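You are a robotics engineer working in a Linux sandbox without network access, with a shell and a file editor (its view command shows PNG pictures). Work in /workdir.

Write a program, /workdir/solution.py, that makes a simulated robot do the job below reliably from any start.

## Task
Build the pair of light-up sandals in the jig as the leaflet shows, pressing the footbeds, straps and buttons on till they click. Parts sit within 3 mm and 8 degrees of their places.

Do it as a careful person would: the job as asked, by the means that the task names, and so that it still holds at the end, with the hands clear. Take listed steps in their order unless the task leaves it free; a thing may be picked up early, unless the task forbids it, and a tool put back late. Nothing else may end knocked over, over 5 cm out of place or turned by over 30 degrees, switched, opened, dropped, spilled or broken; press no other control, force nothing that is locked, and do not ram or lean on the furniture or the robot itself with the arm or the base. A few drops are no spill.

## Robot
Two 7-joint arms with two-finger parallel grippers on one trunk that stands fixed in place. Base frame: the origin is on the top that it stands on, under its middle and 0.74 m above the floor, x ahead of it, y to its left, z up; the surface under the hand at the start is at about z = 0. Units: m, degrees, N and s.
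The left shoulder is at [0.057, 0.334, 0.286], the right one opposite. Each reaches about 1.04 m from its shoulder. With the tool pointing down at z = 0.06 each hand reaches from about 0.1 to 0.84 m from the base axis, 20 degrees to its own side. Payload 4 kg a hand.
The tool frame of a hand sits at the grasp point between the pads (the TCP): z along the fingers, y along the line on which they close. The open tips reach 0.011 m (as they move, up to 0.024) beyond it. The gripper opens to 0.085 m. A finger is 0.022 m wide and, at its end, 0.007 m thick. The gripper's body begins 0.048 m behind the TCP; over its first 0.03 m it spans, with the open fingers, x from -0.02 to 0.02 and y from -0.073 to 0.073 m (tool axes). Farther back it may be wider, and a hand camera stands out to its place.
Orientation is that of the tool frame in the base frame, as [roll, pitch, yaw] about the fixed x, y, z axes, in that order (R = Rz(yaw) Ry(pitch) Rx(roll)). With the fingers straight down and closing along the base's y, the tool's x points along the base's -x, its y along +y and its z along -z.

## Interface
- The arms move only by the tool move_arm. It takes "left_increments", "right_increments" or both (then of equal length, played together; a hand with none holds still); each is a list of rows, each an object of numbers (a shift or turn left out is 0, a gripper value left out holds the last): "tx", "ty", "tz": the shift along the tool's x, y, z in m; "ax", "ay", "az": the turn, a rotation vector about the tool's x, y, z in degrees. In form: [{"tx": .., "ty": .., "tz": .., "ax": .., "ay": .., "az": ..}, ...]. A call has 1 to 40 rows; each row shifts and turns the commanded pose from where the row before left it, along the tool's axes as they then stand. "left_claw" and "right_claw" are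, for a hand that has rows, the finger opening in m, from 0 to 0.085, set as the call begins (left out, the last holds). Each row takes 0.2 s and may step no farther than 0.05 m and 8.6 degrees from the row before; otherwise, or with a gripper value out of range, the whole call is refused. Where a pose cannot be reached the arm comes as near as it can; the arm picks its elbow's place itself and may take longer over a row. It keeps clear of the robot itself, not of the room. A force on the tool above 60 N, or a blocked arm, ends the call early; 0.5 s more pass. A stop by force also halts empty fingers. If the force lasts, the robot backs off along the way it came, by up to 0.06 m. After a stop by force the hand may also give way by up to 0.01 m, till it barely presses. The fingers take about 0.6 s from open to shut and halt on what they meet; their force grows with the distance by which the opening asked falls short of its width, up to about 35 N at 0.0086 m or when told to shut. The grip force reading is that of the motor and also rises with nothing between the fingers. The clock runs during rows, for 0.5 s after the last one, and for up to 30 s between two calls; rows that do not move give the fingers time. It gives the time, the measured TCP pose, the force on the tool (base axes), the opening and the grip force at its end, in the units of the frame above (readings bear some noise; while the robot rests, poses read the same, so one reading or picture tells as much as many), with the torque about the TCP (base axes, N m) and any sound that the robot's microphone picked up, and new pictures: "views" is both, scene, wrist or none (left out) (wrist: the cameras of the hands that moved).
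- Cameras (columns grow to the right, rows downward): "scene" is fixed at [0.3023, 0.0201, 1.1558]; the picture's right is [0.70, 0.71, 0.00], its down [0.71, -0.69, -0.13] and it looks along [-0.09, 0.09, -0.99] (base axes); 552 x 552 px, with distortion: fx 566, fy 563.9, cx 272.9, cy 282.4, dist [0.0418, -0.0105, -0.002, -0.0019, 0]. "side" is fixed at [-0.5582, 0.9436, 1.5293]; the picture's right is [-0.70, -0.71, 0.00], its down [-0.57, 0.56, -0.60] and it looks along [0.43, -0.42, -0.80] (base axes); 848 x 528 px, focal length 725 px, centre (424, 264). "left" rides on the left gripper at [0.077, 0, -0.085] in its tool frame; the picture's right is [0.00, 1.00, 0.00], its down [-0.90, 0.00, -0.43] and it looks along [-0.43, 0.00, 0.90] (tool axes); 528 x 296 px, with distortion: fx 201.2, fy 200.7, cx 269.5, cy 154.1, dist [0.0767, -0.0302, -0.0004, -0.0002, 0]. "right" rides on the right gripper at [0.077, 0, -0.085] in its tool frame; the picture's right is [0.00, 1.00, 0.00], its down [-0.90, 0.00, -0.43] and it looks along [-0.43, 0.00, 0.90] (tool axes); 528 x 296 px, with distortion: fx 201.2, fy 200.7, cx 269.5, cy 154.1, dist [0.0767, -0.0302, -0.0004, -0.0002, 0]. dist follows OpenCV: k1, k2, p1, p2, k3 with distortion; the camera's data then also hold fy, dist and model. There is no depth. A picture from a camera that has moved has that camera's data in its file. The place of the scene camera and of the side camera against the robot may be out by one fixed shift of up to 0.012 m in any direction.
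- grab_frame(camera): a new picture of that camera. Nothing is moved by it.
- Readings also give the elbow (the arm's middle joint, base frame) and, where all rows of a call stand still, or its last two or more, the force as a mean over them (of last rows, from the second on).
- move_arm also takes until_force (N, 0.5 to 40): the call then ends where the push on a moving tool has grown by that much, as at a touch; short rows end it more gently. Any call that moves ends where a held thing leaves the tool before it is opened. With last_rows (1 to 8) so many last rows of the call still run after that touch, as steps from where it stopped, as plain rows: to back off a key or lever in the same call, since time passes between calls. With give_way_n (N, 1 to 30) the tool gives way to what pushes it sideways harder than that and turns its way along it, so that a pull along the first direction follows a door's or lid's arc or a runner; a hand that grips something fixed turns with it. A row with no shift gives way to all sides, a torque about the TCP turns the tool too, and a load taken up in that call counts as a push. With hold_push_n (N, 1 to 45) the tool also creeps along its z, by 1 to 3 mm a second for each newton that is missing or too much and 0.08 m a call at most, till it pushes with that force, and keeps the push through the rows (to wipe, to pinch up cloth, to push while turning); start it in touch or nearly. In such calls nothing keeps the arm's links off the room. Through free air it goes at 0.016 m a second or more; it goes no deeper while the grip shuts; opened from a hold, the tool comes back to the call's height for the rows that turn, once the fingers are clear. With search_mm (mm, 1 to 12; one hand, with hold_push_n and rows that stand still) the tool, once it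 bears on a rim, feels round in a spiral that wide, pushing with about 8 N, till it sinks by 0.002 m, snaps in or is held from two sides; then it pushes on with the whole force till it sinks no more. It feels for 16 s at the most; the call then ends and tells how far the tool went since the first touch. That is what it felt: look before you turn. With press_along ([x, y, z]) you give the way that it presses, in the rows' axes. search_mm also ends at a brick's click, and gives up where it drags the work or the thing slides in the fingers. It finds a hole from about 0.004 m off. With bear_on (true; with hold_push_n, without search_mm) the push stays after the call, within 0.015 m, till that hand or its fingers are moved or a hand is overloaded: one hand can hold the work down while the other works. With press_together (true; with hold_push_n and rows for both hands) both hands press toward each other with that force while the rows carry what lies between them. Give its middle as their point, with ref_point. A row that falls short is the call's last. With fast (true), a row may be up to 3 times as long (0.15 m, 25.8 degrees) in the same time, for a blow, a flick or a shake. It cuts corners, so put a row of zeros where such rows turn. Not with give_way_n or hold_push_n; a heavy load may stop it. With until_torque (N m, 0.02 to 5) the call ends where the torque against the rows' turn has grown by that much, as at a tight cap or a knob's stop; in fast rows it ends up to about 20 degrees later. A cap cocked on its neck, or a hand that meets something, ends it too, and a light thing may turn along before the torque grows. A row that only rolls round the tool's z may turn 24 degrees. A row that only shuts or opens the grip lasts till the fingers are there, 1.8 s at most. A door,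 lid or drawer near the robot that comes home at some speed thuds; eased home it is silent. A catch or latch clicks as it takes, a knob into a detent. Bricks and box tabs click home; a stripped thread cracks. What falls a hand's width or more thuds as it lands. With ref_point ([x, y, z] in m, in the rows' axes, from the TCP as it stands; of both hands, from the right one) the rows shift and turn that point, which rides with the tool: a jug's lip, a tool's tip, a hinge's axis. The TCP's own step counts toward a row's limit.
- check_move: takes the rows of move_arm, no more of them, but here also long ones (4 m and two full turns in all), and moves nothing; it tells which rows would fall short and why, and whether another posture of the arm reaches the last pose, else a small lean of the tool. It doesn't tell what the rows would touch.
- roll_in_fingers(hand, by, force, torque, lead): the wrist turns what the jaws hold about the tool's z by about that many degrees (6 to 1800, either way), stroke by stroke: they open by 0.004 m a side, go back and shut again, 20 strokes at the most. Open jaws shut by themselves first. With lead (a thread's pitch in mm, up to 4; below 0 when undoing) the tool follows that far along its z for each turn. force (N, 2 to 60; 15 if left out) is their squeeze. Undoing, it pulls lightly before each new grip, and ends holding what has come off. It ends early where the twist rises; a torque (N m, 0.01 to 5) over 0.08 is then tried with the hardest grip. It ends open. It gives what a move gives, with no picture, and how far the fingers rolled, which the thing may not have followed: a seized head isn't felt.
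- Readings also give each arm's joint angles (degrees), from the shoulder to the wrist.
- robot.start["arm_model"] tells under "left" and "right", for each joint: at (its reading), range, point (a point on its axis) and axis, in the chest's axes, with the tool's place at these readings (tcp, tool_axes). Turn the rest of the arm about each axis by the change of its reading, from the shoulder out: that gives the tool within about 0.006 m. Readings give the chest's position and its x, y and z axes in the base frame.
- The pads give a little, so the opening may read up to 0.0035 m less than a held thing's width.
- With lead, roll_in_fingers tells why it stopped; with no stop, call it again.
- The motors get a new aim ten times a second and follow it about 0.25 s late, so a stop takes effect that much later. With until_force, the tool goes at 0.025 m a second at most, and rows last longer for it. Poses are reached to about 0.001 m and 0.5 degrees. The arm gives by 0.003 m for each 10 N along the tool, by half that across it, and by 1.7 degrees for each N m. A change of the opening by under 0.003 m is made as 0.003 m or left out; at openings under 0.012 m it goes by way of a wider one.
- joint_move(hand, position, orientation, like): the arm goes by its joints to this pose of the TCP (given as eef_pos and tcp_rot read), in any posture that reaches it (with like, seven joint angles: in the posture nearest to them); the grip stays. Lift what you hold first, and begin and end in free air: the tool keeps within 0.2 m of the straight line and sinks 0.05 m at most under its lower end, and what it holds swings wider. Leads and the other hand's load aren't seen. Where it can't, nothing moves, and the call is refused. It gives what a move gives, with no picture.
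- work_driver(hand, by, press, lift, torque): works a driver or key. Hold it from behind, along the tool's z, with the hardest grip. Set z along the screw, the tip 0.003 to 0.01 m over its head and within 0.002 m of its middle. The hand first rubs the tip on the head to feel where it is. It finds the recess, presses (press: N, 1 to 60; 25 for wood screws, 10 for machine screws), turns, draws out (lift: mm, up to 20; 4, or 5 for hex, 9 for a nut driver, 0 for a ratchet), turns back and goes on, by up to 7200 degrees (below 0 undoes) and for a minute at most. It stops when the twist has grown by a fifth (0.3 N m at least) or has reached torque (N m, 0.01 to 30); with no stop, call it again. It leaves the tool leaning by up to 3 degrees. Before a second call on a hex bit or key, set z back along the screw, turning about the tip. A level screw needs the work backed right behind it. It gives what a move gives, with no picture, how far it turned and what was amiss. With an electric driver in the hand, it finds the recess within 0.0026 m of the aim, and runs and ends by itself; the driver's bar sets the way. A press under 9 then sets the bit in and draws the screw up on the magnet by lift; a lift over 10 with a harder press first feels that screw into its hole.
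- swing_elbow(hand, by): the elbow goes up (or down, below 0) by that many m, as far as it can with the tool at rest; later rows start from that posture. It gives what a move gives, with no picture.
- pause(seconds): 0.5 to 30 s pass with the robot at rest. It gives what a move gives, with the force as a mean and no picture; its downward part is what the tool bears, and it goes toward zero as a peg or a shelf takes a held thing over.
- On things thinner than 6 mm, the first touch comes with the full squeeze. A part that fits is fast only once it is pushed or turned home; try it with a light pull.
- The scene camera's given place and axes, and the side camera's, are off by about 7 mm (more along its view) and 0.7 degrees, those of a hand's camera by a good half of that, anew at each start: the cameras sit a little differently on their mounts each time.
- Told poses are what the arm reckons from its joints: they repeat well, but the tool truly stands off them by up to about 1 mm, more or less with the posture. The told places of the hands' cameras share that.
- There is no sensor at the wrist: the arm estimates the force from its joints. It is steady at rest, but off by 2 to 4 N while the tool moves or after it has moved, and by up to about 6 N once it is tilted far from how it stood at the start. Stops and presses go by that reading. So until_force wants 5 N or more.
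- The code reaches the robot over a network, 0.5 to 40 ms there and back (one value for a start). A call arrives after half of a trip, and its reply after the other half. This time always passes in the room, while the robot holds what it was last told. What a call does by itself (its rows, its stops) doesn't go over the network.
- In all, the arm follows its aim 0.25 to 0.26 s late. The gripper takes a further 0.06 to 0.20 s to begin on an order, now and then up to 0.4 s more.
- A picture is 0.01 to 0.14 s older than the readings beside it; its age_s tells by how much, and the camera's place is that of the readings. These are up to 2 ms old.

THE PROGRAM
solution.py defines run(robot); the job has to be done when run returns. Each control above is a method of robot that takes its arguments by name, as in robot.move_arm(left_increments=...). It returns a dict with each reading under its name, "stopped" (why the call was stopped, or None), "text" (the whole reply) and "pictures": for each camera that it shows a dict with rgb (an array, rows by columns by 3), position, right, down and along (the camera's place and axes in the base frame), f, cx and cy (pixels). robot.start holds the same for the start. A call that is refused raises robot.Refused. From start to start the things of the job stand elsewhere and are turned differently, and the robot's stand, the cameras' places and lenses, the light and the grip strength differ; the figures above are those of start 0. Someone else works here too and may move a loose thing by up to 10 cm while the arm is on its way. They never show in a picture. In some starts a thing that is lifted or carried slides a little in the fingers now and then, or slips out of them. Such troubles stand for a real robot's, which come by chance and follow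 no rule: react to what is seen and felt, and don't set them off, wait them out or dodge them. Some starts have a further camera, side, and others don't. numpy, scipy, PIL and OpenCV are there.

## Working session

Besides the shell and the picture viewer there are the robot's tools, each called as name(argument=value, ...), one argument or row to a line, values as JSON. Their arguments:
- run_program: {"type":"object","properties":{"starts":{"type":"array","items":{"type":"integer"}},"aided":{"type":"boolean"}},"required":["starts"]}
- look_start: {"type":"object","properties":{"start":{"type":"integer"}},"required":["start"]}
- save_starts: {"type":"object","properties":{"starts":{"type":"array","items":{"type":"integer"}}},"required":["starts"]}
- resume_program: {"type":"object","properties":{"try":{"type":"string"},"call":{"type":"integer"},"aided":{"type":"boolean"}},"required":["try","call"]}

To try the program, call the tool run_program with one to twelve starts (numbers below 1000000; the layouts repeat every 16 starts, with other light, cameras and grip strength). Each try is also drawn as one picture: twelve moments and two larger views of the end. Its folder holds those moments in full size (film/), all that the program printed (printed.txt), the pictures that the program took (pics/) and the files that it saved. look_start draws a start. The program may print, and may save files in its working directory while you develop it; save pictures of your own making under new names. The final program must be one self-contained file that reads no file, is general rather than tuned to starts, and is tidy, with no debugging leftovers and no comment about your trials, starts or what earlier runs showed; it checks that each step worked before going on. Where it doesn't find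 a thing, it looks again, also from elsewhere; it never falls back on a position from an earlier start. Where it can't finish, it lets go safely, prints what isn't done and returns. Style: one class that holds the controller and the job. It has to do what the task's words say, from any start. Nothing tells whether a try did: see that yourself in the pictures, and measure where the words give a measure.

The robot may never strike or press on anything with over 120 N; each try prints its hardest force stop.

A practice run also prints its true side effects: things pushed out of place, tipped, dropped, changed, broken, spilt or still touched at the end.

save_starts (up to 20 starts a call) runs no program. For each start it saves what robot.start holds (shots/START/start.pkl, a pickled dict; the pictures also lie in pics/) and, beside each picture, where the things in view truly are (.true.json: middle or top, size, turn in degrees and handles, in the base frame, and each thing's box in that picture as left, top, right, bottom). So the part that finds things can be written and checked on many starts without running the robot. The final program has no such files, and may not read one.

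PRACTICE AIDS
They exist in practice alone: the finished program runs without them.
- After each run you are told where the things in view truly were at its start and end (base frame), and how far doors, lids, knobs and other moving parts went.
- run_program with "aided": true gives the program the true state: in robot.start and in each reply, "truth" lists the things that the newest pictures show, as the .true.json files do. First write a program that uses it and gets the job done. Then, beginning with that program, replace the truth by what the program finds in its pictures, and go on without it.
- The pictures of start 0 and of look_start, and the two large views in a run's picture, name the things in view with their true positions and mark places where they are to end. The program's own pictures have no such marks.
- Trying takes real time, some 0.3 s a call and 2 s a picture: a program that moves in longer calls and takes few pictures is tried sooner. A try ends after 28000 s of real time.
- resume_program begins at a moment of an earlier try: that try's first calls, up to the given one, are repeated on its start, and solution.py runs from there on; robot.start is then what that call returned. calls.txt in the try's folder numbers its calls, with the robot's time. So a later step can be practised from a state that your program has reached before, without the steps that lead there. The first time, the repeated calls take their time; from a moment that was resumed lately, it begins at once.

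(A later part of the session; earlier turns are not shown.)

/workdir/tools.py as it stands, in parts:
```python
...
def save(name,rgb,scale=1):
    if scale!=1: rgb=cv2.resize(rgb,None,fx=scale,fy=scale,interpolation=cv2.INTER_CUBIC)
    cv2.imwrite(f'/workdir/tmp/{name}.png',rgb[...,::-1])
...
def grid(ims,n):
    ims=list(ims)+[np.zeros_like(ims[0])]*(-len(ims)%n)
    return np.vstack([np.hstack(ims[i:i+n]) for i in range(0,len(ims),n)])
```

run_program(
  starts=[240,241,242,243,244,245,246,247,252,253,254,255],
  aided=false,
)

```text
start 240: the program ran to its end; ended at 2028 s after 904 calls; force stops 0; side effects: none; picture: runs/042_start240/film.png
truly, at the start (base frame, m): left outsole middle [0.219, 0.353, 0.009], turned -96.0 degrees; light module middle [0.244, 0.709, 0.004], turned -136.0 degrees; arch shank middle [0.336, 0.633, 0.004], turned -110.0 degrees; ball cushion middle [0.079, 0.432, 0.004], turned -171.0 degrees; right outsole middle [0.334, 0.018, 0.009], turned -98.0 degrees; light module middle [0.378, -0.252, 0.004], turned -174.0 degrees; arch shank middle [0.331, -0.254, 0.004], turned -91.0 degrees; ball cushion middle [0.098, -0.084, 0.004], turned 46.0 degrees; left footbed middle [0.271, -0.118, 0.005], turned -94.0 degrees; toe strap middle [0.116, 0.641, 0.025], turned -154.0 degrees; flower button middle [0.387, 0.501, 0.005], turned -124.0 degrees; instep strap middle [0.418, 0.196, 0.03], turned -137.0 degrees; round button middle [0.449, 0.099, 0.005], turned -141.0 degrees; heel strap middle [0.432, 0.434, 0.023], turned -68.0 degrees; right footbed middle [0.268, 0.486, 0.005], turned -61.0 degrees; toe strap middle [0.509, -0.094, 0.025], turned 177.0 degrees
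truly, at the end (base frame, m): left outsole middle [0.277, 0.223, 0.019], turned -90.0 degrees; light module middle [0.221, 0.223, 0.019], turned 90.0 degrees; arch shank middle [0.266, 0.223, 0.019], turned 89.0 degrees; ball cushion middle [0.079, 0.432, 0.004], turned -171.0 degrees; right outsole middle [0.276, 0.117, 0.019], turned -90.0 degrees; light module middle [0.22, 0.117, 0.019], turned -90.0 degrees; arch shank middle [0.41, -0.194, 0.004], turned -73.0 degrees; ball cushion middle [0.098, -0.084, 0.004], turned 46.0 degrees; left footbed middle [0.271, -0.118, 0.005], turned -94.0 degrees; toe strap middle [0.116, 0.641, 0.025], turned -154.0 degrees; flower button middle [0.387, 0.501, 0.005], turned -124.0 degrees; instep strap middle [0.418, 0.196, 0.03], turned -137.0 degrees; round button middle [0.449, 0.099, 0.005], turned -141.0 degrees; heel strap middle [0.432, 0.434, 0.023], turned -68.0 degrees; right footbed middle [0.268, 0.486, 0.005], turned -61.0 degrees; toe strap middle [0.509, -0.094, 0.025], turned 177.0 degrees
andal: it isn't where it was
[825 s] arch shank for the right sandal: the fingers didn't get hold of it
[872 s] arch shank for the right sandal: the fingers didn't get hold of it
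[921 s] arch shank for the right sandal: it isn't where it was
[969 s] arch shank for the right sandal: no hand can get at it
[999 s] arch shank for the right sandal: it isn't where it was
[1004 s] arch shank for the right sandal: it isn't where it was
[1075 s] arch shank for the right sandal: no hand can get at it
[1094 s] arch shank for the right sandal: it isn't where it was
[1103 s] arch shank for the right sandal: the fingers didn't get hold of it
[1166 s] arch shank for the right sandal: the fingers didn't get hold of it
[1217 s] arch shank for the right sandal: it isn't where it was
[1284 s] arch shank for the right sandal: it isn't where it was
[1354 s] arch shank for the right sandal: it isn't where it was
[1421 s] arch shank for the right sandal: no hand can get at it
[1438 s] arch shank for the right sandal: it isn't where it was
[1446 s] arch shank for the right sandal: the fingers didn't get hold of it
[1503 s] arch shank for the right sandal: the fingers didn't get hold of it
[1552 s] arch shank for the right sandal: it isn't where it was
[1619 s] arch shank for the right sandal: it isn't where it was
[1621 s] arch shank for the right sandal: no hand can get at it
[1694 s] arch shank for the right sandal: the fingers didn't get hold of it
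[1754 s] arch shank for the right sandal: the fingers didn't get hold of it
[1791 s] arch shank for the right sandal: no hand can get at it
[1807 s] arch shank for the right sandal: no hand can get at it
[1830 s] arch shank for the right sandal: no hand can get at it
[1878 s] arch shank for the right sandal: the fingers didn't get hold of it
[1976 s] arch shank for the right sandal: no hand can get at it
[2015 s] arch shank for the right sandal: no hand can get at it
[2015 s] the arch shank for the right sandal couldn't be fitted
[2028 s] not done: arch shank of the right sandal, ball cushion of the left sandal, ball cushion of the right sandal, left footbed of the left sandal, right footbed of the right sandal, toe strap of the left sandal, toe strap of the right sandal, instep strap of the left sandal, instep strap of the right sandal, heel strap of the left sandal, heel strap of the right sandal, round button of the left sandal, round button of the right sandal, flower button of the left sandal, flower button of the right sandal

start 241: the program ran to its end; ended at 1427 s after 867 calls; force stops 0; side effects: none; picture: runs/042_start241/film.png
truly, at the start (base frame, m): left outsole middle [0.272, 0.24, 0.009], turned -92.0 degrees; light module middle [0.092, 0.41, 0.004], turned -144.0 degrees; arch shank middle [0.248, 0.574, 0.004], turned -110.0 degrees; ball cushion middle [0.009, 0.466, 0.004], turned -24.0 degrees; right outsole middle [0.316, -0.083, 0.009], turned -91.0 degrees; light module middle [0.266, -0.425, 0.004], turned -28.0 degrees; arch shank middle [0.168, -0.404, 0.004], turned -49.0 degrees; ball cushion middle [0.493, -0.369, 0.004], turned 133.0 degrees; left footbed middle [0.216, -0.212, 0.005], turned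 -123.0 degrees; toe strap middle [0.116, 0.585, 0.025], turned 108.0 degrees; flower button middle [0.195, 0.435, 0.005], turned -122.0 degrees; instep strap middle [0.417, 0.279, 0.03], turned 43.0 degrees; round button middle [0.212, 0.508, 0.005], turned -42.0 degrees; heel strap middle [0.333, 0.498, 0.023], turned -97.0 degrees; right footbed middle [0.345, 0.384, 0.005], turned -89.0 degrees; toe strap middle [0.187, -0.495, 0.025], turned -164.0 degrees
truly, at the end (base frame, m): left outsole middle [0.277, 0.123, 0.019], turned -91.0 degrees; light module middle [0.221, 0.124, 0.019], turned 90.0 degrees; arch shank middle [0.266, 0.123, 0.019], turned 89.0 degrees; ball cushion middle [0.318, 0.123, 0.019], turned -70.0 degrees; right outsole middle [0.276, 0.017, 0.019], turned -90.0 degrees; light module middle [0.22, 0.016, 0.019], turned -90.0 degrees; arch shank middle [0.266, 0.016, 0.019], turned -90.0 degrees; ball cushion middle [0.317, 0.017, 0.019], turned 163.0 degrees; left footbed middle [0.277, 0.123, 0.029], turned -91.0 degrees; toe strap middle [0.316, 0.123, 0.044], turned -91.0 degrees; flower button middle [0.316, 0.123, 0.069], turned 149.0 degrees; instep strap middle [0.274, 0.123, 0.049], turned 90.0 degrees; round button middle [0.274, 0.123, 0.08], turned -102.0 degrees; heel strap middle [0.211, 0.124, 0.042], turned -90.0 degrees; right footbed middle [0.276, 0.017, 0.029], turned -90.0 degrees; toe strap middle [0.315, 0.017, 0.044], turned -90.0 degrees
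[315 s] light module for the left sandal: it isn't where it was
[1426 s] both sandals are built

start 242: the program ran to its end; ended at 1289 s after 817 calls; force stops 0; side effects: none; picture: runs/042_start242/film.png
truly, at the start (base frame, m): left outsole middle [0.221, 0.24, 0.009], turned -84.0 degrees; light module middle [0.016, 0.403, 0.004], turned -157.0 degrees; arch shank middle [0.263, 0.512, 0.004], turned -122.0 degrees; ball cushion middle [0.062, 0.566, 0.004], turned 129.0 degrees; right outsole middle [0.158, -0.094, 0.009], turned -116.0 degrees; light module middle [-0.004, -0.133, 0.004], turned -159.0 degrees; arch shank middle [0.189, -0.346, 0.004], turned -57.0 degrees; ball cushion middle [-0.006, -0.215, 0.004], turned 157.0 degrees; left footbed middle [0.208, -0.242, 0.005], turned -94.0 degrees; toe strap middle [0.396, 0.301, 0.025], turned 108.0 degrees; flower button middle [0.362, 0.193, 0.005], turned -51.0 degrees; instep strap middle [0.248, 0.582, 0.03], turned 123.0 degrees; round button middle [0.261, 0.454, 0.005], turned -20.0 degrees; heel strap middle [0.366, 0.507, 0.023], turned -32.0 degrees; right footbed middle [0.216, 0.389, 0.005], turned -98.0 degrees; toe strap middle [0.35, -0.255, 0.025], turned -6.0 degrees
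truly, at the end (base frame, m): left outsole middle [0.277, 0.123, 0.019], turned -90.0 degrees; light module middle [0.221, 0.123, 0.019], turned 91.0 degrees; arch shank middle [0.266, 0.123, 0.019], turned 91.0 degrees; ball cushion middle [0.318, 0.123, 0.019], turned 114.0 degrees; right outsole middle [0.277, 0.017, 0.019], turned -90.0 degrees; light module middle [0.221, 0.017, 0.019], turned -89.0 degrees; arch shank middle [0.266, 0.017, 0.019], turned -90.0 degrees; ball cushion middle [0.317, 0.017, 0.019], turned -144.0 degrees; left footbed middle [0.277, 0.123, 0.029], turned -90.0 degrees; toe strap middle [0.316, 0.123, 0.044], turned 90.0 degrees; flower button middle [0.316, 0.123, 0.069], turned -90.0 degrees; instep strap middle [0.274, 0.123, 0.049], turned 90.0 degrees; round button middle [0.274, 0.123, 0.08], turned 26.0 degrees; heel strap middle [0.211, 0.123, 0.042], turned -90.0 degrees; right footbed middle [0.277, 0.017, 0.029], turned -90.0 degrees; toe strap middle [0.316, 0.017, 0.044], turned 90.0 degrees
[335 s] light module for the left sandal: it isn't where it was
[1289 s] both sandals are built

start 243: the program ran to its end; ended at 1426 s after 885 calls; force stops 0; side effects: none; picture: runs/042_start243/film.png
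truly, at the start (base frame, m): left outsole middle [0.22, 0.098, 0.009], turned -91.0 degrees; light module middle [0.343, 0.029, 0.004], turned -167.0 degrees; arch shank middle [0.079, 0.256, 0.004], turned -124.0 degrees; ball cushion middle [0.457, 0.208, 0.004], turned -83.0 degrees; right outsole middle [0.274, -0.233, 0.009], turned -87.0 degrees; light module middle [-0.029, -0.453, 0.004], turned -149.0 degrees; arch shank middle [0.215, -0.541, 0.004], turned -110.0 degrees; ball cushion middle [0.084, -0.454, 0.004], turned -155.0 degrees; left footbed middle [0.25, -0.356, 0.005], turned -65.0 degrees; toe strap middle [0.152, 0.465, 0.025], turned -31.0 degrees; flower button middle [0.428, 0.327, 0.005], turned -178.0 degrees; instep strap middle [-0.055, 0.159, 0.03], turned 126.0 degrees; round button middle [0.235, 0.3, 0.005], turned -81.0 degrees; heel strap middle [-0.067, 0.339, 0.023], turned -169.0 degrees; right footbed middle [0.26, 0.23, 0.005], turned -102.0 degrees; toe strap middle [0.155, -0.622, 0.025], turned 86.0 degrees
truly, at the end (base frame, m): left outsole middle [0.227, -0.027, 0.019], turned -90.0 degrees; light module middle [0.171, -0.027, 0.019], turned -90.0 degrees; arch shank middle [0.216, -0.027, 0.019], turned -91.0 degrees; ball cushion middle [0.268, -0.027, 0.019], turned -85.0 degrees; right outsole middle [0.226, -0.133, 0.019], turned -90.0 degrees; arch shank middle [0.216, -0.133, 0.019], turned 91.0 degrees; left footbed middle [0.227, -0.027, 0.029], turned -90.0 degrees; toe strap middle [0.266, -0.027, 0.044], turned -89.0 degrees; flower button middle [0.266, -0.027, 0.069], turned 150.0 degrees; instep strap middle [0.224, -0.027, 0.049], turned 90.0 degrees; round button middle [0.224, -0.027, 0.08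], turned -110.0 degrees; heel strap middle [0.161, -0.027, 0.042], turned -90.0 degrees; right footbed middle [0.226, -0.133, 0.029], turned -90.0 degrees; toe strap middle [0.265, -0.133, 0.044], turned 90.0 degrees; flower button middle [0.265, -0.133, 0.069], turned -149.0 degrees; instep strap middle [0.223, -0.133, 0.049], turned -89.0 degrees
[387 s] light module for the right sandal: it isn't where it was
[1426 s] both sandals are built

start 244: the program ran to its end; ended at 1420 s after 844 calls; force stops 0; side effects: none; picture: runs/042_start244/film.png
truly, at the start (base frame, m): left outsole middle [0.277, 0.146, 0.009], turned -105.0 degrees; light module middle [0.233, 0.487, 0.004], turned -132.0 degrees; arch shank middle [0.166, 0.462, 0.004], turned -95.0 degrees; ball cushion middle [0.412, 0.001, 0.004], turned -57.0 degrees; right outsole middle [0.241, -0.221, 0.009], turned -95.0 degrees; light module middle [0.123, -0.419, 0.004], turned 166.0 degrees; arch shank middle [0.221, -0.426, 0.004], turned -102.0 degrees; ball cushion middle [0.345, -0.54, 0.004], turned 91.0 degrees; left footbed middle [0.296, -0.331, 0.005], turned -93.0 degrees; toe strap middle [0.24, 0.349, 0.025], turned -49.0 degrees; flower button middle [0.475, 0.289, 0.005], turned 29.0 degrees; instep strap middle [0.079, 0.248, 0.03], turned 173.0 degrees; round button middle [0.418, 0.263, 0.005], turned -20.0 degrees; heel strap middle [0.346, 0.454, 0.023], turned 127.0 degrees; right footbed middle [0.251, 0.258, 0.005], turned -90.0 degrees; toe strap middle [0.44, -0.464, 0.025], turned -35.0 degrees
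truly, at the end (base frame, m): left outsole middle [0.276, 0.023, 0.019], turned -91.0 degrees; light module middle [0.221, 0.023, 0.019], turned 89.0 degrees; arch shank middle [0.266, 0.023, 0.019], turned 90.0 degrees; ball cushion middle [0.317, 0.022, 0.019], turned -57.0 degrees; right outsole middle [0.276, -0.083, 0.019], turned -90.0 degrees; light module middle [0.22, -0.082, 0.019], turned 91.0 degrees; arch shank middle [0.265, -0.082, 0.019], turned -90.0 degrees; ball cushion middle [0.317, -0.082, 0.019], turned -179.0 degrees; left footbed middle [0.276, 0.023, 0.029], turned -91.0 degrees; toe strap middle [0.315, 0.023, 0.044], turned -91.0 degrees; flower button middle [0.315, 0.023, 0.069], turned 30.0 degrees; instep strap middle [0.273, 0.023, 0.049], turned 89.0 degrees; round button middle [0.273, 0.023, 0.08], turned -21.0 degrees; heel strap middle [0.211, 0.024, 0.042], turned -91.0 degrees; right footbed middle [0.276, -0.083, 0.029], turned -90.0 degrees; toe strap middle [0.315, -0.083, 0.044], turned 89.0 degrees
[1331 s] flower button for the left sandal: it has slid in the fingers
[1420 s] both sandals are built

start 245: the program ran to its end; ended at 1730 s after 1013 calls; force stops 0; side effects: none; picture: runs/042_start245/film.png
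truly, at the start (base frame, m): left outsole middle [0.274, 0.087, 0.009], turned -91.0 degrees; light module middle [0.163, 0.368, 0.004], turned -150.0 degrees; arch shank middle [0.284, 0.366, 0.004], turned -107.0 degrees; ball cushion middle [0.346, 0.323, 0.004], turned -56.0 degrees; right outsole middle [0.274, -0.257, 0.009], turned -86.0 degrees; light module middle [0.323, -0.54, 0.004], turned 86.0 degrees; arch shank middle [0.176, -0.544, 0.004], turned -102.0 degrees; ball cushion middle [0.468, -0.373, 0.004], turned 174.0 degrees; left footbed middle [0.294, -0.36, 0.005], turned -91.0 degrees; toe strap middle [0.401, 0.055, 0.025], turned 68.0 degrees; flower button middle [0.293, 0.287, 0.005], turned -30.0 degrees; instep strap middle [0.082, 0.057, 0.03], turned 36.0 degrees; round button middle [0.115, -0.003, 0.005], turned -167.0 degrees; heel strap middle [0.153, 0.244, 0.023], turned 52.0 degrees; right footbed middle [0.29, 0.19, 0.005], turned -83.0 degrees; toe strap middle [0.217, -0.438, 0.025], turned -159.0 degrees
truly, at the end (base frame, m): left outsole middle [0.277, -0.027, 0.019], turned -90.0 degrees; light module middle [0.221, -0.027, 0.019], turned -90.0 degrees; arch shank middle [0.266, -0.027, 0.019], turned 90.0 degrees; ball cushion middle [0.318, -0.026, 0.019], turned -86.0 degrees; right outsole middle [0.276, -0.133, 0.019], turned -89.0 degrees; light module middle [0.22, -0.133, 0.019], turned 91.0 degrees; arch shank middle [0.266, -0.133, 0.019], turned -89.0 degrees; ball cushion middle [0.318, -0.133, 0.019], turned -156.0 degrees; left footbed middle [0.277, -0.027, 0.029], turned -90.0 degrees; toe strap middle [0.316, -0.026, 0.044], turned 90.0 degrees; flower button middle [0.316, -0.026, 0.069],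 turned -31.0 degrees; instep strap middle [0.274, -0.027, 0.049], turned 91.0 degrees; round button middle [0.274, -0.027, 0.08], turned 163.0 degrees; heel strap middle [0.211, -0.027, 0.042], turned -90.0 degrees; right footbed middle [0.276, -0.133, 0.029], turned -89.0 degrees; toe strap middle [0.315, -0.133, 0.044], turned -90.0 degrees
[213 s] left outsole for the left sandal: it slipped out of the fingers
[875 s] toe strap for the left sandal: it has slid in the fingers
[1081 s] instep strap for the left sandal: it has slid in the fingers
[1342 s] heel strap for the left sandal: it isn't where it was
[1484 s] round button for the left sandal: it isn't where it was
[1503 s] round button for the left sandal: it slipped out of the fingers
[1730 s] both sandals are built

start 246: the program ran to its end; ended at 1613 s after 1075 calls; force stops 0; side effects: none; picture: runs/042_start246/film.png
truly, at the start (base frame, m): left outsole middle [0.169, 0.041, 0.009], turned -79.0 degrees; light module middle [0.365, 0.261, 0.004], turned -112.0 degrees; arch shank middle [0.274, 0.322, 0.004], turned -88.0 degrees; ball cushion middle [0.306, 0.241, 0.004], turned -173.0 degrees; right outsole middle [0.212, -0.318, 0.009], turned -86.0 degrees; light module middle [0.283, -0.663, 0.004], turned 122.0 degrees; arch shank middle [0.126, -0.544, 0.004], turned -53.0 degrees; ball cushion middle [-0.014, -0.459, 0.004], turned 115.0 degrees; left footbed middle [0.237, -0.436, 0.005], turned -86.0 degrees; toe strap middle [0.35, 0.051, 0.025], turned 133.0 degrees; flower button middle [0.123, 0.141, 0.005], turned -104.0 degrees; instep strap middle [0.395, 0.149, 0.03], turned -62.0 degrees; round button middle [0.055, 0.17, 0.005], turned -141.0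 degrees; heel strap middle [0.204, 0.257, 0.023], turned 6.0 degrees; right footbed middle [0.24, 0.153, 0.005], turned -87.0 degrees; toe strap middle [0.101, -0.424, 0.025], turned -24.0 degrees
truly, at the end (base frame, m): left outsole middle [0.277, -0.077, 0.019], turned -90.0 degrees; light module middle [0.221, -0.077, 0.019], turned -90.0 degrees; arch shank middle [0.266, -0.078, 0.019], turned -90.0 degrees; ball cushion middle [0.318, -0.077, 0.019], turned 157.0 degrees; right outsole middle [0.277, -0.184, 0.019], turned -90.0 degrees; arch shank middle [0.266, -0.183, 0.019], turned -90.0 degrees; left footbed middle [0.277, -0.077, 0.029], turned -90.0 degrees; toe strap middle [0.316, -0.077, 0.044], turned 90.0 degrees; flower button middle [0.316, -0.077, 0.069], turned -150.0 degrees; instep strap middle [0.274, -0.077, 0.049], turned -90.0 degrees; round button middle [0.274, -0.077, 0.08], turned -171.0 degrees; heel strap middle [0.211, -0.077, 0.042], turned -90.0 degrees; right footbed middle [0.277, -0.184, 0.029], turned -90.0 degrees; toe strap middle [0.316, -0.184, 0.044], turned -90.0 degrees; flower button middle [0.316, -0.184, 0.069], turned 30.0 degrees; instep strap middle [0.274, -0.184, 0.049], turned 90.0 degrees
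[1065 s] heel strap for the left sandal: it doesn't go into its seat
[1229 s] heel strap for the left sandal: it doesn't go into its seat
[1613 s] both sandals are built

start 247: the program ran to its end; ended at 1783 s after 1022 calls; force stops 0; side effects: none; picture: runs/042_start247/film.png
truly, at the start (base frame, m): left outsole middle [0.258, 0.072, 0.009], turned -88.0 degrees; light module middle [0.189, 0.299, 0.004], turned -42.0 degrees; arch shank middle [0.26, 0.372, 0.004], turned -124.0 degrees; ball cushion middle [0.314, 0.294, 0.004], turned 6.0 degrees; right outsole middle [0.218, -0.277, 0.009], turned -89.0 degrees; light module middle [0.389, -0.518, 0.004], turned -107.0 degrees; arch shank middle [0.14, -0.515, 0.004], turned -111.0 degrees; ball cushion middle [0.299, -0.509, 0.004], turned -12.0 degrees; left footbed middle [0.256, -0.382, 0.005], turned -89.0 degrees; toe strap middle [0.178, 0.44, 0.025], turned -42.0 degrees; flower button middle [-0.018, 0.24, 0.005], turned -30.0 degrees; instep strap middle [0.446, 0.177, 0.03], turned -116.0 degrees; round button middle [0.283, 0.428, 0.005], turned 72.0 degrees; heel strap middle [-0.043, 0.095, 0.023], turned 180.0 degrees; right footbed middle [0.25, 0.198, 0.005], turned -99.0 degrees; toe strap middle [0.312, -0.588, 0.025], turned -166.0 degrees
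truly, at the end (base frame, m): left outsole middle [0.226, -0.027, 0.019], turned -90.0 degrees; light module middle [0.17, -0.027, 0.019], turned -90.0 degrees; arch shank middle [0.215, -0.027, 0.019], turned 90.0 degrees; ball cushion middle [0.266, -0.028, 0.019], turned 7.0 degrees; right outsole middle [0.227, -0.134, 0.019], turned -90.0 degrees; ball cushion middle [0.267, -0.133, 0.019], turned 80.0 degrees; left footbed middle [0.226, -0.027, 0.029], turned -90.0 degrees; toe strap middle [0.265, -0.028, 0.044], turned -90.0 degrees; flower button middle [0.265, -0.028, 0.069], turned -90.0 degrees; instep strap middle [0.223, -0.027, 0.049], turned 89.0 degrees; round button middle [0.223, -0.027, 0.08], turned 11.0 degrees; heel strap middle [0.16, -0.027, 0.042], turned -90.0 degrees; right footbed middle [0.227, -0.134, 0.029], turned -90.0 degrees; toe strap middle [0.266, -0.133, 0.044], turned -90.0 degrees; flower button middle [0.266, -0.133, 0.069], turned 155.0 degrees; instep strap middle [0.224, -0.134, 0.049], turned 90.0 degrees
[334 s] left outsole for the left sandal: it has slid in the fingers
[342 s] left outsole for the left sandal: it slipped out of the fingers
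[690 s] arch shank for the left sandal: it slipped out of the fingers
[1140 s] toe strap for the right sandal: it has slid in the fingers
[1425 s] heel strap for the right sandal: it slipped out of the fingers
[1783 s] both sandals are built

start 252: the program ran to its end; ended at 1525 s after 916 calls; force stops 0; side effects: none; picture: runs/042_start252/film.png
truly, at the start (base frame, m): left outsole middle [0.302, 0.261, 0.009], turned -93.0 degrees; light module middle [0.545, 0.43, 0.004], turned 11.0 degrees; arch shank middle [0.125, 0.422, 0.004], turned -79.0 degrees; ball cushion middle [0.368, 0.535, 0.004], turned 65.0 degrees; right outsole middle [0.346, -0.089, 0.009], turned -108.0 degrees; light module middle [0.369, -0.487, 0.004], turned 166.0 degrees; arch shank middle [0.268, -0.392, 0.004], turned -52.0 degrees; ball cushion middle [0.442, -0.3, 0.004], turned 6.0 degrees; left footbed middle [0.339, -0.223, 0.005], turned -96.0 degrees; toe strap middle [0.043, 0.434, 0.025], turned -147.0 degrees; flower button middle [0.456, 0.326, 0.005], turned -84.0 degrees; instep strap middle [0.171, 0.357, 0.03], turned -106.0 degrees; round button middle [0.507, 0.335, 0.005], turned -93.0 degrees; heel strap middle [0.232, 0.585, 0.023], turned -148.0 degrees; right footbed middle [0.308, 0.39, 0.005], turned -54.0 degrees; toe strap middle [0.325, -0.327, 0.025], turned 76.0 degrees
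truly, at the end (base frame, m): left outsole middle [0.277, 0.123, 0.019], turned -90.0 degrees; light module middle [0.221, 0.123, 0.019], turned -90.0 degrees; arch shank middle [0.265, 0.123, 0.019], turned 89.0 degrees; ball cushion middle [0.318, 0.122, 0.019], turned 4.0 degrees; right outsole middle [0.276, 0.017, 0.019], turned -90.0 degrees; ball cushion middle [0.317, 0.018, 0.019], turned 116.0 degrees; left footbed middle [0.277, 0.123, 0.029], turned -90.0 degrees; toe strap middle [0.316, 0.123, 0.044], turned 90.0 degrees; flower button middle [0.316, 0.123, 0.069], turned 150.0 degrees; instep strap middle [0.274, 0.123, 0.049], turned -90.0 degrees; round button middle [0.274, 0.123, 0.08], turned -123.0 degrees; heel strap middle [0.211, 0.123, 0.042], turned -90.0 degrees; right footbed middle [0.276, 0.017, 0.029], turned -90.0 degrees; toe strap middle [0.315, 0.017, 0.044], turned 91.0 degrees; flower button middle [0.315, 0.017, 0.069], turned 150.0 degrees; instep strap middle [0.273, 0.017, 0.049], turned 90.0 degrees
[512 s] arch shank for the right sandal: it slipped out of the fingers
[660 s] ball cushion for the right sandal: it slipped out of the fingers
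[810 s] left footbed for the left sandal: it isn't where it was
[934 s] toe strap for the left sandal: it slipped out of the fingers
[1048 s] toe strap for the right sandal: it has slid in the fingers
[1314 s] heel strap for the right sandal: it isn't where it was
[1525 s] both sandals are built

start 253: the program ran to its end; ended at 1240 s after 799 calls; force stops 0; side effects: none; picture: runs/042_start253/film.png
truly, at the start (base frame, m): left outsole middle [0.297, 0.143, 0.009], turned -105.0 degrees; light module middle [0.197, 0.41, 0.004], turned 103.0 degrees; arch shank middle [0.34, 0.45, 0.004], turned -67.0 degrees; ball cushion middle [0.433, 0.26, 0.004], turned 11.0 degrees; right outsole middle [0.23, -0.216, 0.009], turned -91.0 degrees; light module middle [0.1, -0.248, 0.004], turned 171.0 degrees; arch shank middle [0.142, -0.444, 0.004], turned -48.0 degrees; ball cushion middle [0.409, -0.21, 0.004], turned -11.0 degrees; left footbed middle [0.262, -0.339, 0.005], turned -98.0 degrees; toe strap middle [0.075, 0.119, 0.025], turned 30.0 degrees; flower button middle [0.451, 0.108, 0.005], turned -105.0 degrees; instep strap middle [0.252, 0.52, 0.03], turned -77.0 degrees; round button middle [0.028, 0.229, 0.005], turned -51.0 degrees; heel strap middle [0.51, 0.295, 0.023], turned -83.0 degrees; right footbed middle [0.289, 0.308, 0.005], turned -63.0 degrees; toe strap middle [0.462, -0.333, 0.025], turned -26.0 degrees
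truly, at the end (base frame, m): left outsole middle [0.277, 0.023, 0.019], turned -90.0 degrees; light module middle [0.221, 0.024, 0.019], turned 90.0 degrees; arch shank middle [0.266, 0.023, 0.019], turned -89.0 degrees; ball cushion middle [0.319, 0.023, 0.019], turned -20.0 degrees; right outsole middle [0.277, -0.083, 0.019], turned -90.0 degrees; light module middle [0.221, -0.083, 0.019], turned 90.0 degrees; arch shank middle [0.266, -0.083, 0.019], turned -90.0 degrees; left footbed middle [0.277, 0.023, 0.029], turned -90.0 degrees; toe strap middle [0.316, 0.023, 0.044], turned -91.0 degrees; flower button middle [0.316, 0.023, 0.069], turned -91.0 degrees; instep strap middle [0.274, 0.023, 0.049], turned -90.0 degrees; round button middle [0.274, 0.023, 0.08], turned -112.0 degrees; heel strap middle [0.211, 0.024, 0.042], turned -90.0 degrees; right footbed middle [0.277, -0.083, 0.029], turned -90.0 degrees; toe strap middle [0.316, -0.083, 0.044], turned 90.0 degrees; flower button middle [0.316, -0.083, 0.069], turned -90.0 degrees
[164 s] left outsole for the left sandal: it isn't where it was
[964 s] heel strap for the right sandal: it isn't where it was
[1240 s] both sandals are built

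start 254: the program ran to its end; ended at 1431 s after 879 calls; force stops 0; side effects: none; picture: runs/042_start254/film.png
truly, at the start (base frame, m): left outsole middle [0.244, 0.216, 0.009], turned -92.0 degrees; light module middle [0.266, 0.525, 0.004], turned 144.0 degrees; arch shank middle [0.279, 0.475, 0.004], turned -107.0 degrees; ball cushion middle [0.159, 0.343, 0.004], turned 155.0 degrees; right outsole middle [0.266, -0.173, 0.009], turned -89.0 degrees; light module middle [0.13, -0.441, 0.004], turned -34.0 degrees; arch shank middle [0.221, -0.435, 0.004], turned -57.0 degrees; ball cushion middle [0.437, -0.259, 0.004], turned 26.0 degrees; left footbed middle [0.231, -0.309, 0.005], turned -68.0 degrees; toe strap middle [0.097, 0.406, 0.025], turned 169.0 degrees; flower button middle [0.395, 0.252, 0.005], turned -163.0 degrees; instep strap middle [0.088, 0.168, 0.03], turned 145.0 degrees; round button middle [0.43, 0.306, 0.005], turned -59.0 degrees; heel strap middle [0.498, 0.557, 0.023], turned -173.0 degrees; right footbed middle [0.283, 0.324, 0.005], turned -76.0 degrees; toe strap middle [0.233, -0.511, 0.025], turned 66.0 degrees
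truly, at the end (base frame, m): left outsole middle [0.277, 0.073, 0.019], turned -90.0 degrees; light module middle [0.221, 0.073, 0.019], turned 90.0 degrees; arch shank middle [0.266, 0.073, 0.019], turned 90.0 degrees; ball cushion middle [0.318, 0.073, 0.019], turned 140.0 degrees; right outsole middle [0.276, -0.033, 0.019], turned -90.0 degrees; arch shank middle [0.265, -0.033, 0.019], turned 91.0 degrees; ball cushion middle [0.317, -0.032, 0.019], turned 149.0 degrees; left footbed middle [0.277, 0.073, 0.029], turned -90.0 degrees; toe strap middle [0.316, 0.073, 0.044], turned 90.0 degrees; flower button middle [0.316, 0.073, 0.069], turned -151.0 degrees; instep strap middle [0.274, 0.073, 0.049], turned 90.0 degrees; round button middle [0.274, 0.073, 0.08], turned -89.0 degrees; heel strap middle [0.211, 0.074, 0.042], turned -90.0 degrees; right footbed middle [0.276, -0.033, 0.029], turned -90.0 degrees; toe strap middle [0.315, -0.033, 0.044], turned 90.0 degrees; flower button middle [0.315, -0.033, 0.069], turned -31.0 degrees
[626 s] ball cushion for the right sandal: it slipped out of the fingers
[752 s] left footbed for the left sandal: it slipped out of the fingers
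[1431 s] both sandals are built

start 255: the program ran to its end; ended at 1493 s after 924 calls; force stops 0; side effects: none; picture: runs/042_start255/film.png
truly, at the start (base frame, m): left outsole middle [0.311, 0.357, 0.009], turned -99.0 degrees; light module middle [0.253, 0.565, 0.004], turned -75.0 degrees; arch shank middle [0.215, 0.623, 0.004], turned -106.0 degrees; ball cushion middle [0.451, 0.452, 0.004], turned 156.0 degrees; right outsole middle [0.161, 0.006, 0.009], turned -112.0 degrees; light module middle [0.206, -0.242, 0.004], turned -169.0 degrees; arch shank middle [0.117, -0.194, 0.004], turned -79.0 degrees; ball cushion middle [0.417, -0.007, 0.004], turned -145.0 degrees; left footbed middle [0.25, -0.119, 0.005], turned -97.0 degrees; toe strap middle [0.161, 0.699, 0.025], turned -41.0 degrees; flower button middle [0.17, 0.456, 0.005], turned -78.0 degrees; instep strap middle [0.417, 0.601, 0.03], turned 50.0 degrees; round button middle [0.317, 0.696, 0.005], turned -129.0 degrees; heel strap middle [0.074, 0.521, 0.023], turned -171.0 degrees; right footbed middle [0.302, 0.486, 0.005], turned -106.0 degrees; toe strap middle [0.028, -0.211, 0.025], turned 84.0 degrees
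truly, at the end (base frame, m): left outsole middle [0.277, 0.223, 0.019], turned -90.0 degrees; light module middle [0.221, 0.224, 0.019], turned 89.0 degrees; arch shank middle [0.266, 0.223, 0.019], turned 90.0 degrees; ball cushion middle [0.318, 0.223, 0.019], turned 125.0 degrees; right outsole middle [0.277, 0.117, 0.019], turned -90.0 degrees; arch shank middle [0.266, 0.117, 0.019], turned -90.0 degrees; ball cushion middle [0.318, 0.117, 0.019], turned -145.0 degrees; left footbed middle [0.277, 0.223, 0.029], turned -91.0 degrees; toe strap middle [0.316, 0.223, 0.044], turned -90.0 degrees; flower button middle [0.316, 0.223, 0.069], turned -150.0 degrees; instep strap middle [0.274, 0.223, 0.049], turned -91.0 degrees; round button middle [0.274, 0.223, 0.08], turned 141.0 degrees; heel strap middle [0.211, 0.224, 0.042], turned -89.0 degrees; right footbed middle [0.277, 0.117, 0.029], turned -90.0 degrees; toe strap middle [0.316, 0.117, 0.044], turned 90.0 degrees; flower button middle [0.316, 0.117, 0.069], turned -30.0 degrees
[201 s] left outsole for the left sandal: it has slid in the fingers
[214 s] left outsole for the left sandal: it slipped out of the fingers
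[1493 s] both sandals are built
```

```bash
cd /workdir; head -c 2500 runs/042_start240/printed.txt; ls runs/042_start240 | head; ls runs/042_start240/pics | wc -l; cat tmp/pics.py; grep -n "" runs/042_start240/calls.txt | sed -n '1,3p'; awk '{print}' runs/042_start240/calls.txt | sed -n '215,330p' | cut -c1-170
```

```text
[172 s] left outsole for the left sandal: it has slid in the fingers
[540 s] arch shank for the right sandal: it isn't where it was
[559 s] arch shank for the right sandal: it slipped out of the fingers
[617 s] arch shank for the right sandal: it isn't where it was
[681 s] arch shank for the right sandal: it isn't where it was
[742 s] arch shank for the right sandal: it isn't where it was
[759 s] arch shank for the right sandal: it isn't where it was
[789 s] arch shank for the right sandal: no hand can get at it
[807 s] arch shank for the right sandal: it isn't where it was
[825 s] arch shank for the right sandal: the fingers didn't get hold of it
[872 s] arch shank for the right sandal: the fingers didn't get hold of it
[921 s] arch shank for the right sandal: it isn't where it was
[969 s] arch shank for the right sandal: no hand can get at it
[999 s] arch shank for the right sandal: it isn't where it was
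[1004 s] arch shank for the right sandal: it isn't where it was
[1075 s] arch shank for the right sandal: no hand can get at it
[1094 s] arch shank for the right sandal: it isn't where it was
[1103 s] arch shank for the right sandal: the fingers didn't get hold of it
[1166 s] arch shank for the right sandal: the fingers didn't get hold of it
[1217 s] arch shank for the right sandal: it isn't where it was
[1284 s] arch shank for the right sandal: it isn't where it was
[1354 s] arch shank for the right sandal: it isn't where it was
[1421 s] arch shank for the right sandal: no hand can get at it
[1438 s] arch shank for the right sandal: it isn't where it was
[1446 s] arch shank for the right sandal: the fingers didn't get hold of it
[1503 s] arch shank for the right sandal: the fingers didn't get hold of it
[1552 s] arch shank for the right sandal: it isn't where it was
[1619 s] arch shank for the right sandal: it isn't where it was
[1621 s] arch shank for the right sandal: no hand can get at it
[1694 s] arch shank for the right sandal: the fingers didn't get hold of it
[1754 s] arch shank for the right sandal: the fingers didn't get hold of it
[1791 s] arch shank for the right sandal: no hand can get at it
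[1807 s] arch shank for the right sandal: no hand can get at it
[1830 s] arch shank for the right sandal: no hand can get at it
[1878 s] arch shank for the right sandal: the fingers didn't get hold of it
[1976 s] arch shank for the right sandal: no hand can get at it
[2015 s] arch shank for the right sandal: no hand can get at it
[2015 s] the arch shank calls.txt
film
film.png
pics
printed.txt
solution.py
504
import sys,dev,numpy as np,cv2,tools
d=dev.rundir(sys.argv[1]); L=dev.records(d+'/log.pkl'); ims=[]
for n in map(int,sys.argv[2:]):
    while L[n][0]!='grab_frame': n+=1
    im=list(L[n][2]['pictures'].values())[0]['rgb'].copy(); cv2.putText(im,str(n),(3,16),0,0.6,(255,255,0),2); ims.append(im)
tools.save('a',tools.grid(ims,min(3,len(ims))))
1:1 9.9 s joint_move
2:2 12.6 s joint_move
3:3 12.6 s grab_frame
215 419.8 s grab_frame
216 421.0 s move_arm
217 423.1 s move_arm
218 423.1 s grab_frame
219 423.9 s move_arm
220 424.6 s move_arm
221 425.3 s move_arm
222 426.0 s move_arm
223 426.7 s move_arm
224 428.1 s move_arm
225 430.1 s move_arm
226 431.9 s move_arm
227 434.2 s move_arm
228 434.9 s move_arm
229 435.6 s move_arm
230 436.3 s move_arm
231 437.0 s move_arm
232 439.1 s move_arm
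233 440.4 s move_arm
234 445.1 s joint_move
235 447.9 s joint_move
236 449.2 s move_arm
237 449.2 s grab_frame
238 454.0 s move_arm
239 454.0 s grab_frame
240 454.8 s move_arm
241 456.5 s move_arm
242 458.0 s move_arm
243 459.3 s move_arm
244 460.4 s move_arm
245 462.7 s move_arm
246 469.6 s joint_move
247 471.5 s joint_move
248 471.5 s grab_frame
249 473.9 s move_arm
250 476.6 s move_arm
251 478.1 s move_arm
252 479.2 s move_arm
253 481.5 s move_arm
254 484.6 s joint_move
255 487.6 s joint_move
256 489.0 s move_arm
257 489.0 s grab_frame
258 494.1 s move_arm
259 494.1 s grab_frame
260 494.8 s move_arm
261 496.7 s move_arm
262 498.2 s move_arm
263 499.5 s move_arm
264 500.6 s move_arm
265 502.9 s move_arm
266 502.9 s grab_frame
267 507.1 s joint_move
268 507.1 s grab_frame
269 508.3 s move_arm
270 510.4 s move_arm
271 510.4 s grab_frame
272 511.2 s move_arm
273 511.9 s move_arm
274 512.6 s move_arm
275 513.3 s move_arm
276 514.1 s move_arm
277 515.6 s move_arm
278 517.7 s move_arm
279 519.4 s move_arm
280 521.9 s move_arm
281 522.6 s move_arm
282 523.3 s move_arm
283 524.0 s move_arm
284 524.9 s move_arm
285 527.0 s move_arm
286 528.5 s move_arm
287 532.0 s joint_move
288 533.2 s move_arm
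289 533.2 s grab_frame
290 538.0 s move_arm
291 538.0 s grab_frame
292 540.1 s move_arm
293 540.1 s grab_frame
294 541.8 s move_arm
295 543.1 s joint_move
296 544.2 s move_arm
297 544.2 s grab_frame
298 549.1 s move_arm
299 549.1 s grab_frame
300 549.9 s move_arm
301 551.6 s move_arm
302 553.1 s move_arm
303 554.4 s move_arm
304 555.5 s move_arm
305 557.8 s move_arm
306 559.1 s move_arm
307 560.6 s move_arm
308 562.2 s move_arm
309 563.9 s move_arm
310 572.1 s joint_move
311 572.1 s grab_frame
312 583.7 s joint_move
313 583.7 s grab_frame
314 586.0 s joint_move
315 587.6 s joint_move
316 587.6 s grab_frame
317 591.1 s joint_move
318 592.2 s joint_move
319 592.2 s grab_frame
320 595.7 s joint_move
321 597.4 s joint_move
322 597.4 s grab_frame
323 610.7 s joint_move
324 615.5 s joint_move
325 617.2 s move_arm
326 617.2 s grab_frame
327 618.9 s move_arm
328 621.0 s move_arm
329 622.7 s joint_move
330 622.7 s grab_frame
```

View /workdir/runs/042_start240/film.png

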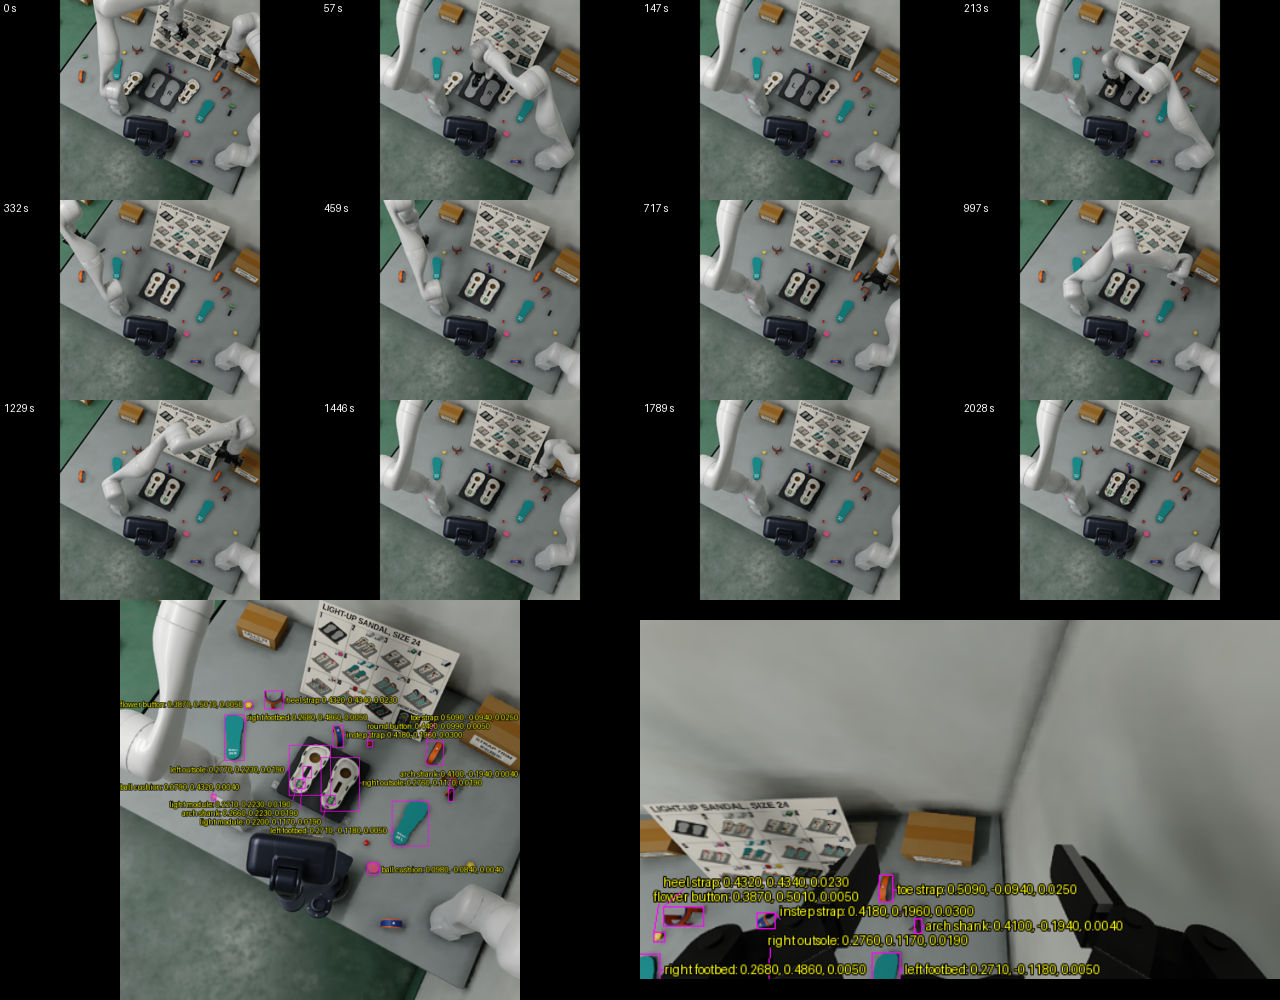

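```bash
cd /workdir; ls runs/042_start240/pics | sed -n '120,200p' | tr '\n' ' '; cat tools.py | head -40; sed -n '330,420p' runs/042_start240/calls.txt | awk '{printf "%s:%s:%s ", $1,$2,substr($4,1,2)}'
```

```text
325_right.png 328_right.json 328_right.png 330_right.json 330_right.png 334_right.json 334_right.png 336_right.json 336_right.png 349_right.json 349_right.png 351_right.json 351_right.png 354_right.json 354_right.png 357_right.json 357_right.png 360_right.json 360_right.png 365_left.json 365_left.png 369_left.json 369_left.png 371_left.json 371_left.png 373_left.json 373_left.png 375_left.json 375_left.png 378_left.json 378_left.png 381_left.json 381_left.png 384_right.json 384_right.png 387_right.json 387_right.png 392_left.json 392_left.png 396_left.json 396_left.png 398_left.json 398_left.png 401_right.json 401_right.png 403_right.json 403_right.png 405_right.json 405_right.png 408_right.json 408_right.png 412_right.json 412_right.png 415_right.json 415_right.png 419_left.json 419_left.png 423_left.json 423_left.png 426_left.json 426_left.png 431_left.json 431_left.png 433_left.json 433_left.png 436_left.json 436_left.png 438_left.json 438_left.png 441_left.json 441_left.png 446_left.json 446_left.png 450_left.json 450_left.png 456_left.json 456_left.png 459_left.json 459_left.png 462_left.json 462_left.png import pickle, json, numpy as np, cv2, glob
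def load(s):
    return pickle.load(open(f'/workdir/shots/{s}/start.pkl','rb'))
def truth(s):
    out=[]
    for f in sorted(glob.glob(f'/workdir/shots/{s}/pics/*.true.json')):
        for t in json.load(open(f))['things']:
            if not any(o['name']==t['name'] and np.allclose(o['centre'],t['centre']) for o in out): out.append(t)
    return out
def save(name,rgb,scale=1):
    if scale!=1: rgb=cv2.resize(rgb,None,fx=scale,fy=scale,interpolation=cv2.INTER_CUBIC)
    cv2.imwrite(f'/workdir/tmp/{name}.png',rgb[...,::-1])
def ray(p,uv):
    K=np.array([[p['f'],0,p['cx']],[0,p.get('fy',p['f']),p['cy']],[0,0,1.]])
    n=cv2.undistortPoints(np.array(uv,float).reshape(-1,1,2),K,np.array(p.get('dist',np.zeros(5)),float)).reshape(-1,2)
    return n[:,:1]*p['right']+n[:,1:]*p['down']+p['along']
def onplane(p,uv,z=0):
    d=ray(p,uv); return p['position']+d*((z-p['position'][2])/d[:,2])[:,None]
def tri(obs):
    A=np.zeros((3,3));b=np.zeros(3)
    for p,uv in obs:
        d=ray(p,uv)[0];d/=np.linalg.norm(d);M=np.eye(3)-np.outer(d,d);A+=M;b+=M@p['position']
    return np.linalg.solve(A,b)
def project(p,X):
    d=np.asarray(X,float)-p['position']; z=d@p['along']; x=d@p['right']/z; y=d@p['down']/z
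    k=p.get('dist',np.zeros(5)); r=x*x+y*y; g=1+k[0]*r+k[1]*r*r+k[4]*r**3
    u=x*g+2*k[2]*x*y+k[3]*(r+2*x*x); v=y*g+k[2]*(r+2*y*y)+2*k[3]*x*y
    bad=(z<=0)|(r>2.6)
    return np.where(bad[...,None],-1e4,np.stack([p['cx']+p['f']*u,p['cy']+p.get('fy',p['f'])*v],-1))
def rectify(p,x0,x1,y0,y1,res,z=0):
    xs=np.arange(x1,x0,-res);ys=np.arange(y1,y0,-res)
    X=np.stack(list(np.meshgrid(xs,ys,indexing='ij'))+[np.full((len(xs),len(ys)),z)],-1)
    uv=project(p,X).astype(np.float32)
    return cv2.remap(p['rgb'],uv[...,0],uv[...,1],cv2.INTER_LINEAR)
def crop(s,X,half,scale,size=None):
    c=project(s,np.array(X,float)); M=np.array([[scale,0,half*scale-c[0]*scale],[0,scale,half*scale-c[1]*scale]])
    return cv2.warpAffine(s['rgb'],M,(int(2*half*scale),)*2,flags=cv2.INTER_CUBIC)
def grid(ims,n):
    ims=list(ims)+[np.zeros_like(ims[0])]*(-len(ims)%n)
    return np.vstack([np.hstack(ims[i:i+n]) for i in range(0,len(ims),n)])
330:622.7:gr 331:627.8:jo 332:627.8:gr 333:631.3:jo 334:631.3:gr 335:641.3:jo 336:641.3:gr 337:644.1:jo 338:644.1:gr 339:646.3:jo 340:648.1:jo 341:648.1:gr 342:652.4:jo 343:655.2:jo 344:655.2:gr 345:657.4:jo 346:659.8:jo 347:659.8:gr 348:673.4:jo 349:678.2:jo 350:680.7:mo 351:680.7:gr 352:682.3:mo 353:683.9:mo 354:685.5:jo 355:685.5:gr 356:687.8:jo 357:687.8:gr 358:693.5:jo 359:697.3:jo 360:697.3:gr 361:700.9:jo 362:700.9:gr 363:706.9:jo 364:706.9:gr 365:710.5:jo 366:711.7:jo 367:711.7:gr 368:713.0:jo 369:717.1:jo 370:717.1:gr 371:720.5:jo 372:721.5:jo 373:721.5:gr 374:735.7:jo 375:740.5:jo 376:742.2:mo 377:742.2:gr 378:743.8:mo 379:750.2:jo 380:751.7:mo 381:751.7:gr 382:757.0:mo 383:757.0:gr 384:759.1:mo 385:760.2:mo 386:761.8:mo 387:769.3:jo 388:769.3:gr 389:776.5:jo 390:776.5:gr 391:778.1:jo 392:779.6:jo 393:779.6:gr 394:783.5:jo 395:783.6:gr 396:785.9:jo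 397:789.4:jo 398:789.4:gr 399:801.2:mo 400:805.3:jo 401:806.8:mo 402:806.8:gr 403:808.6:mo 404:818.8:jo 405:820.1:mo 406:820.2:gr 407:825.0:mo 408:826.1:mo 409:828.0:mo 410:829.8:mo 411:838.7:jo 412:838.7:gr 413:845.4:jo 414:845.4:gr 415:846.7:jo 416:848.8:jo 417:848.9:gr 418:852.8:jo 419:852.8:gr 420:855.0:jo 
```

```bash
cd /workdir; cat > tmp/sheet.py <<'E'
import sys,glob,cv2,json,numpy as np
sys.path.insert(0,'/workdir'); import tools
fs=sorted(glob.glob(sys.argv[1]+'/pics/*.png'))
a,b=int(sys.argv[2]),int(sys.argv[3])
ims=[]
for f in fs:
    n=int(f.split('/')[-1].split('_')[0])
    if a<=n<=b and 'scene' not in f and 'side' not in f:
        im=cv2.imread(f)[...,::-1].copy(); cv2.putText(im,f.split('/')[-1][:-4],(3,16),0,0.6,(255,255,0),2); ims.append(im)
print(len(ims)); tools.save('a',tools.grid(ims[:15],3))
E
./py tmp/sheet.py runs/042_start240 280 352; cat runs/042_start240/pics/325_right.json | head -c 900
```

```text
13
{"position": [0.4057, -0.2557, 0.2217], "right": [0.002, -1.0, -0.0032], "down": [-0.9035, -0.0031, 0.4286], "along": [-0.4286, 0.002, -0.9035], "f": 201.2, "cx": 269.5, "cy": 154.1, "fy": 200.7, "dist": [0.0767, -0.0302, -0.0004, -0.0002, 0], "model": "radial", "age_s": 0.023}
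```

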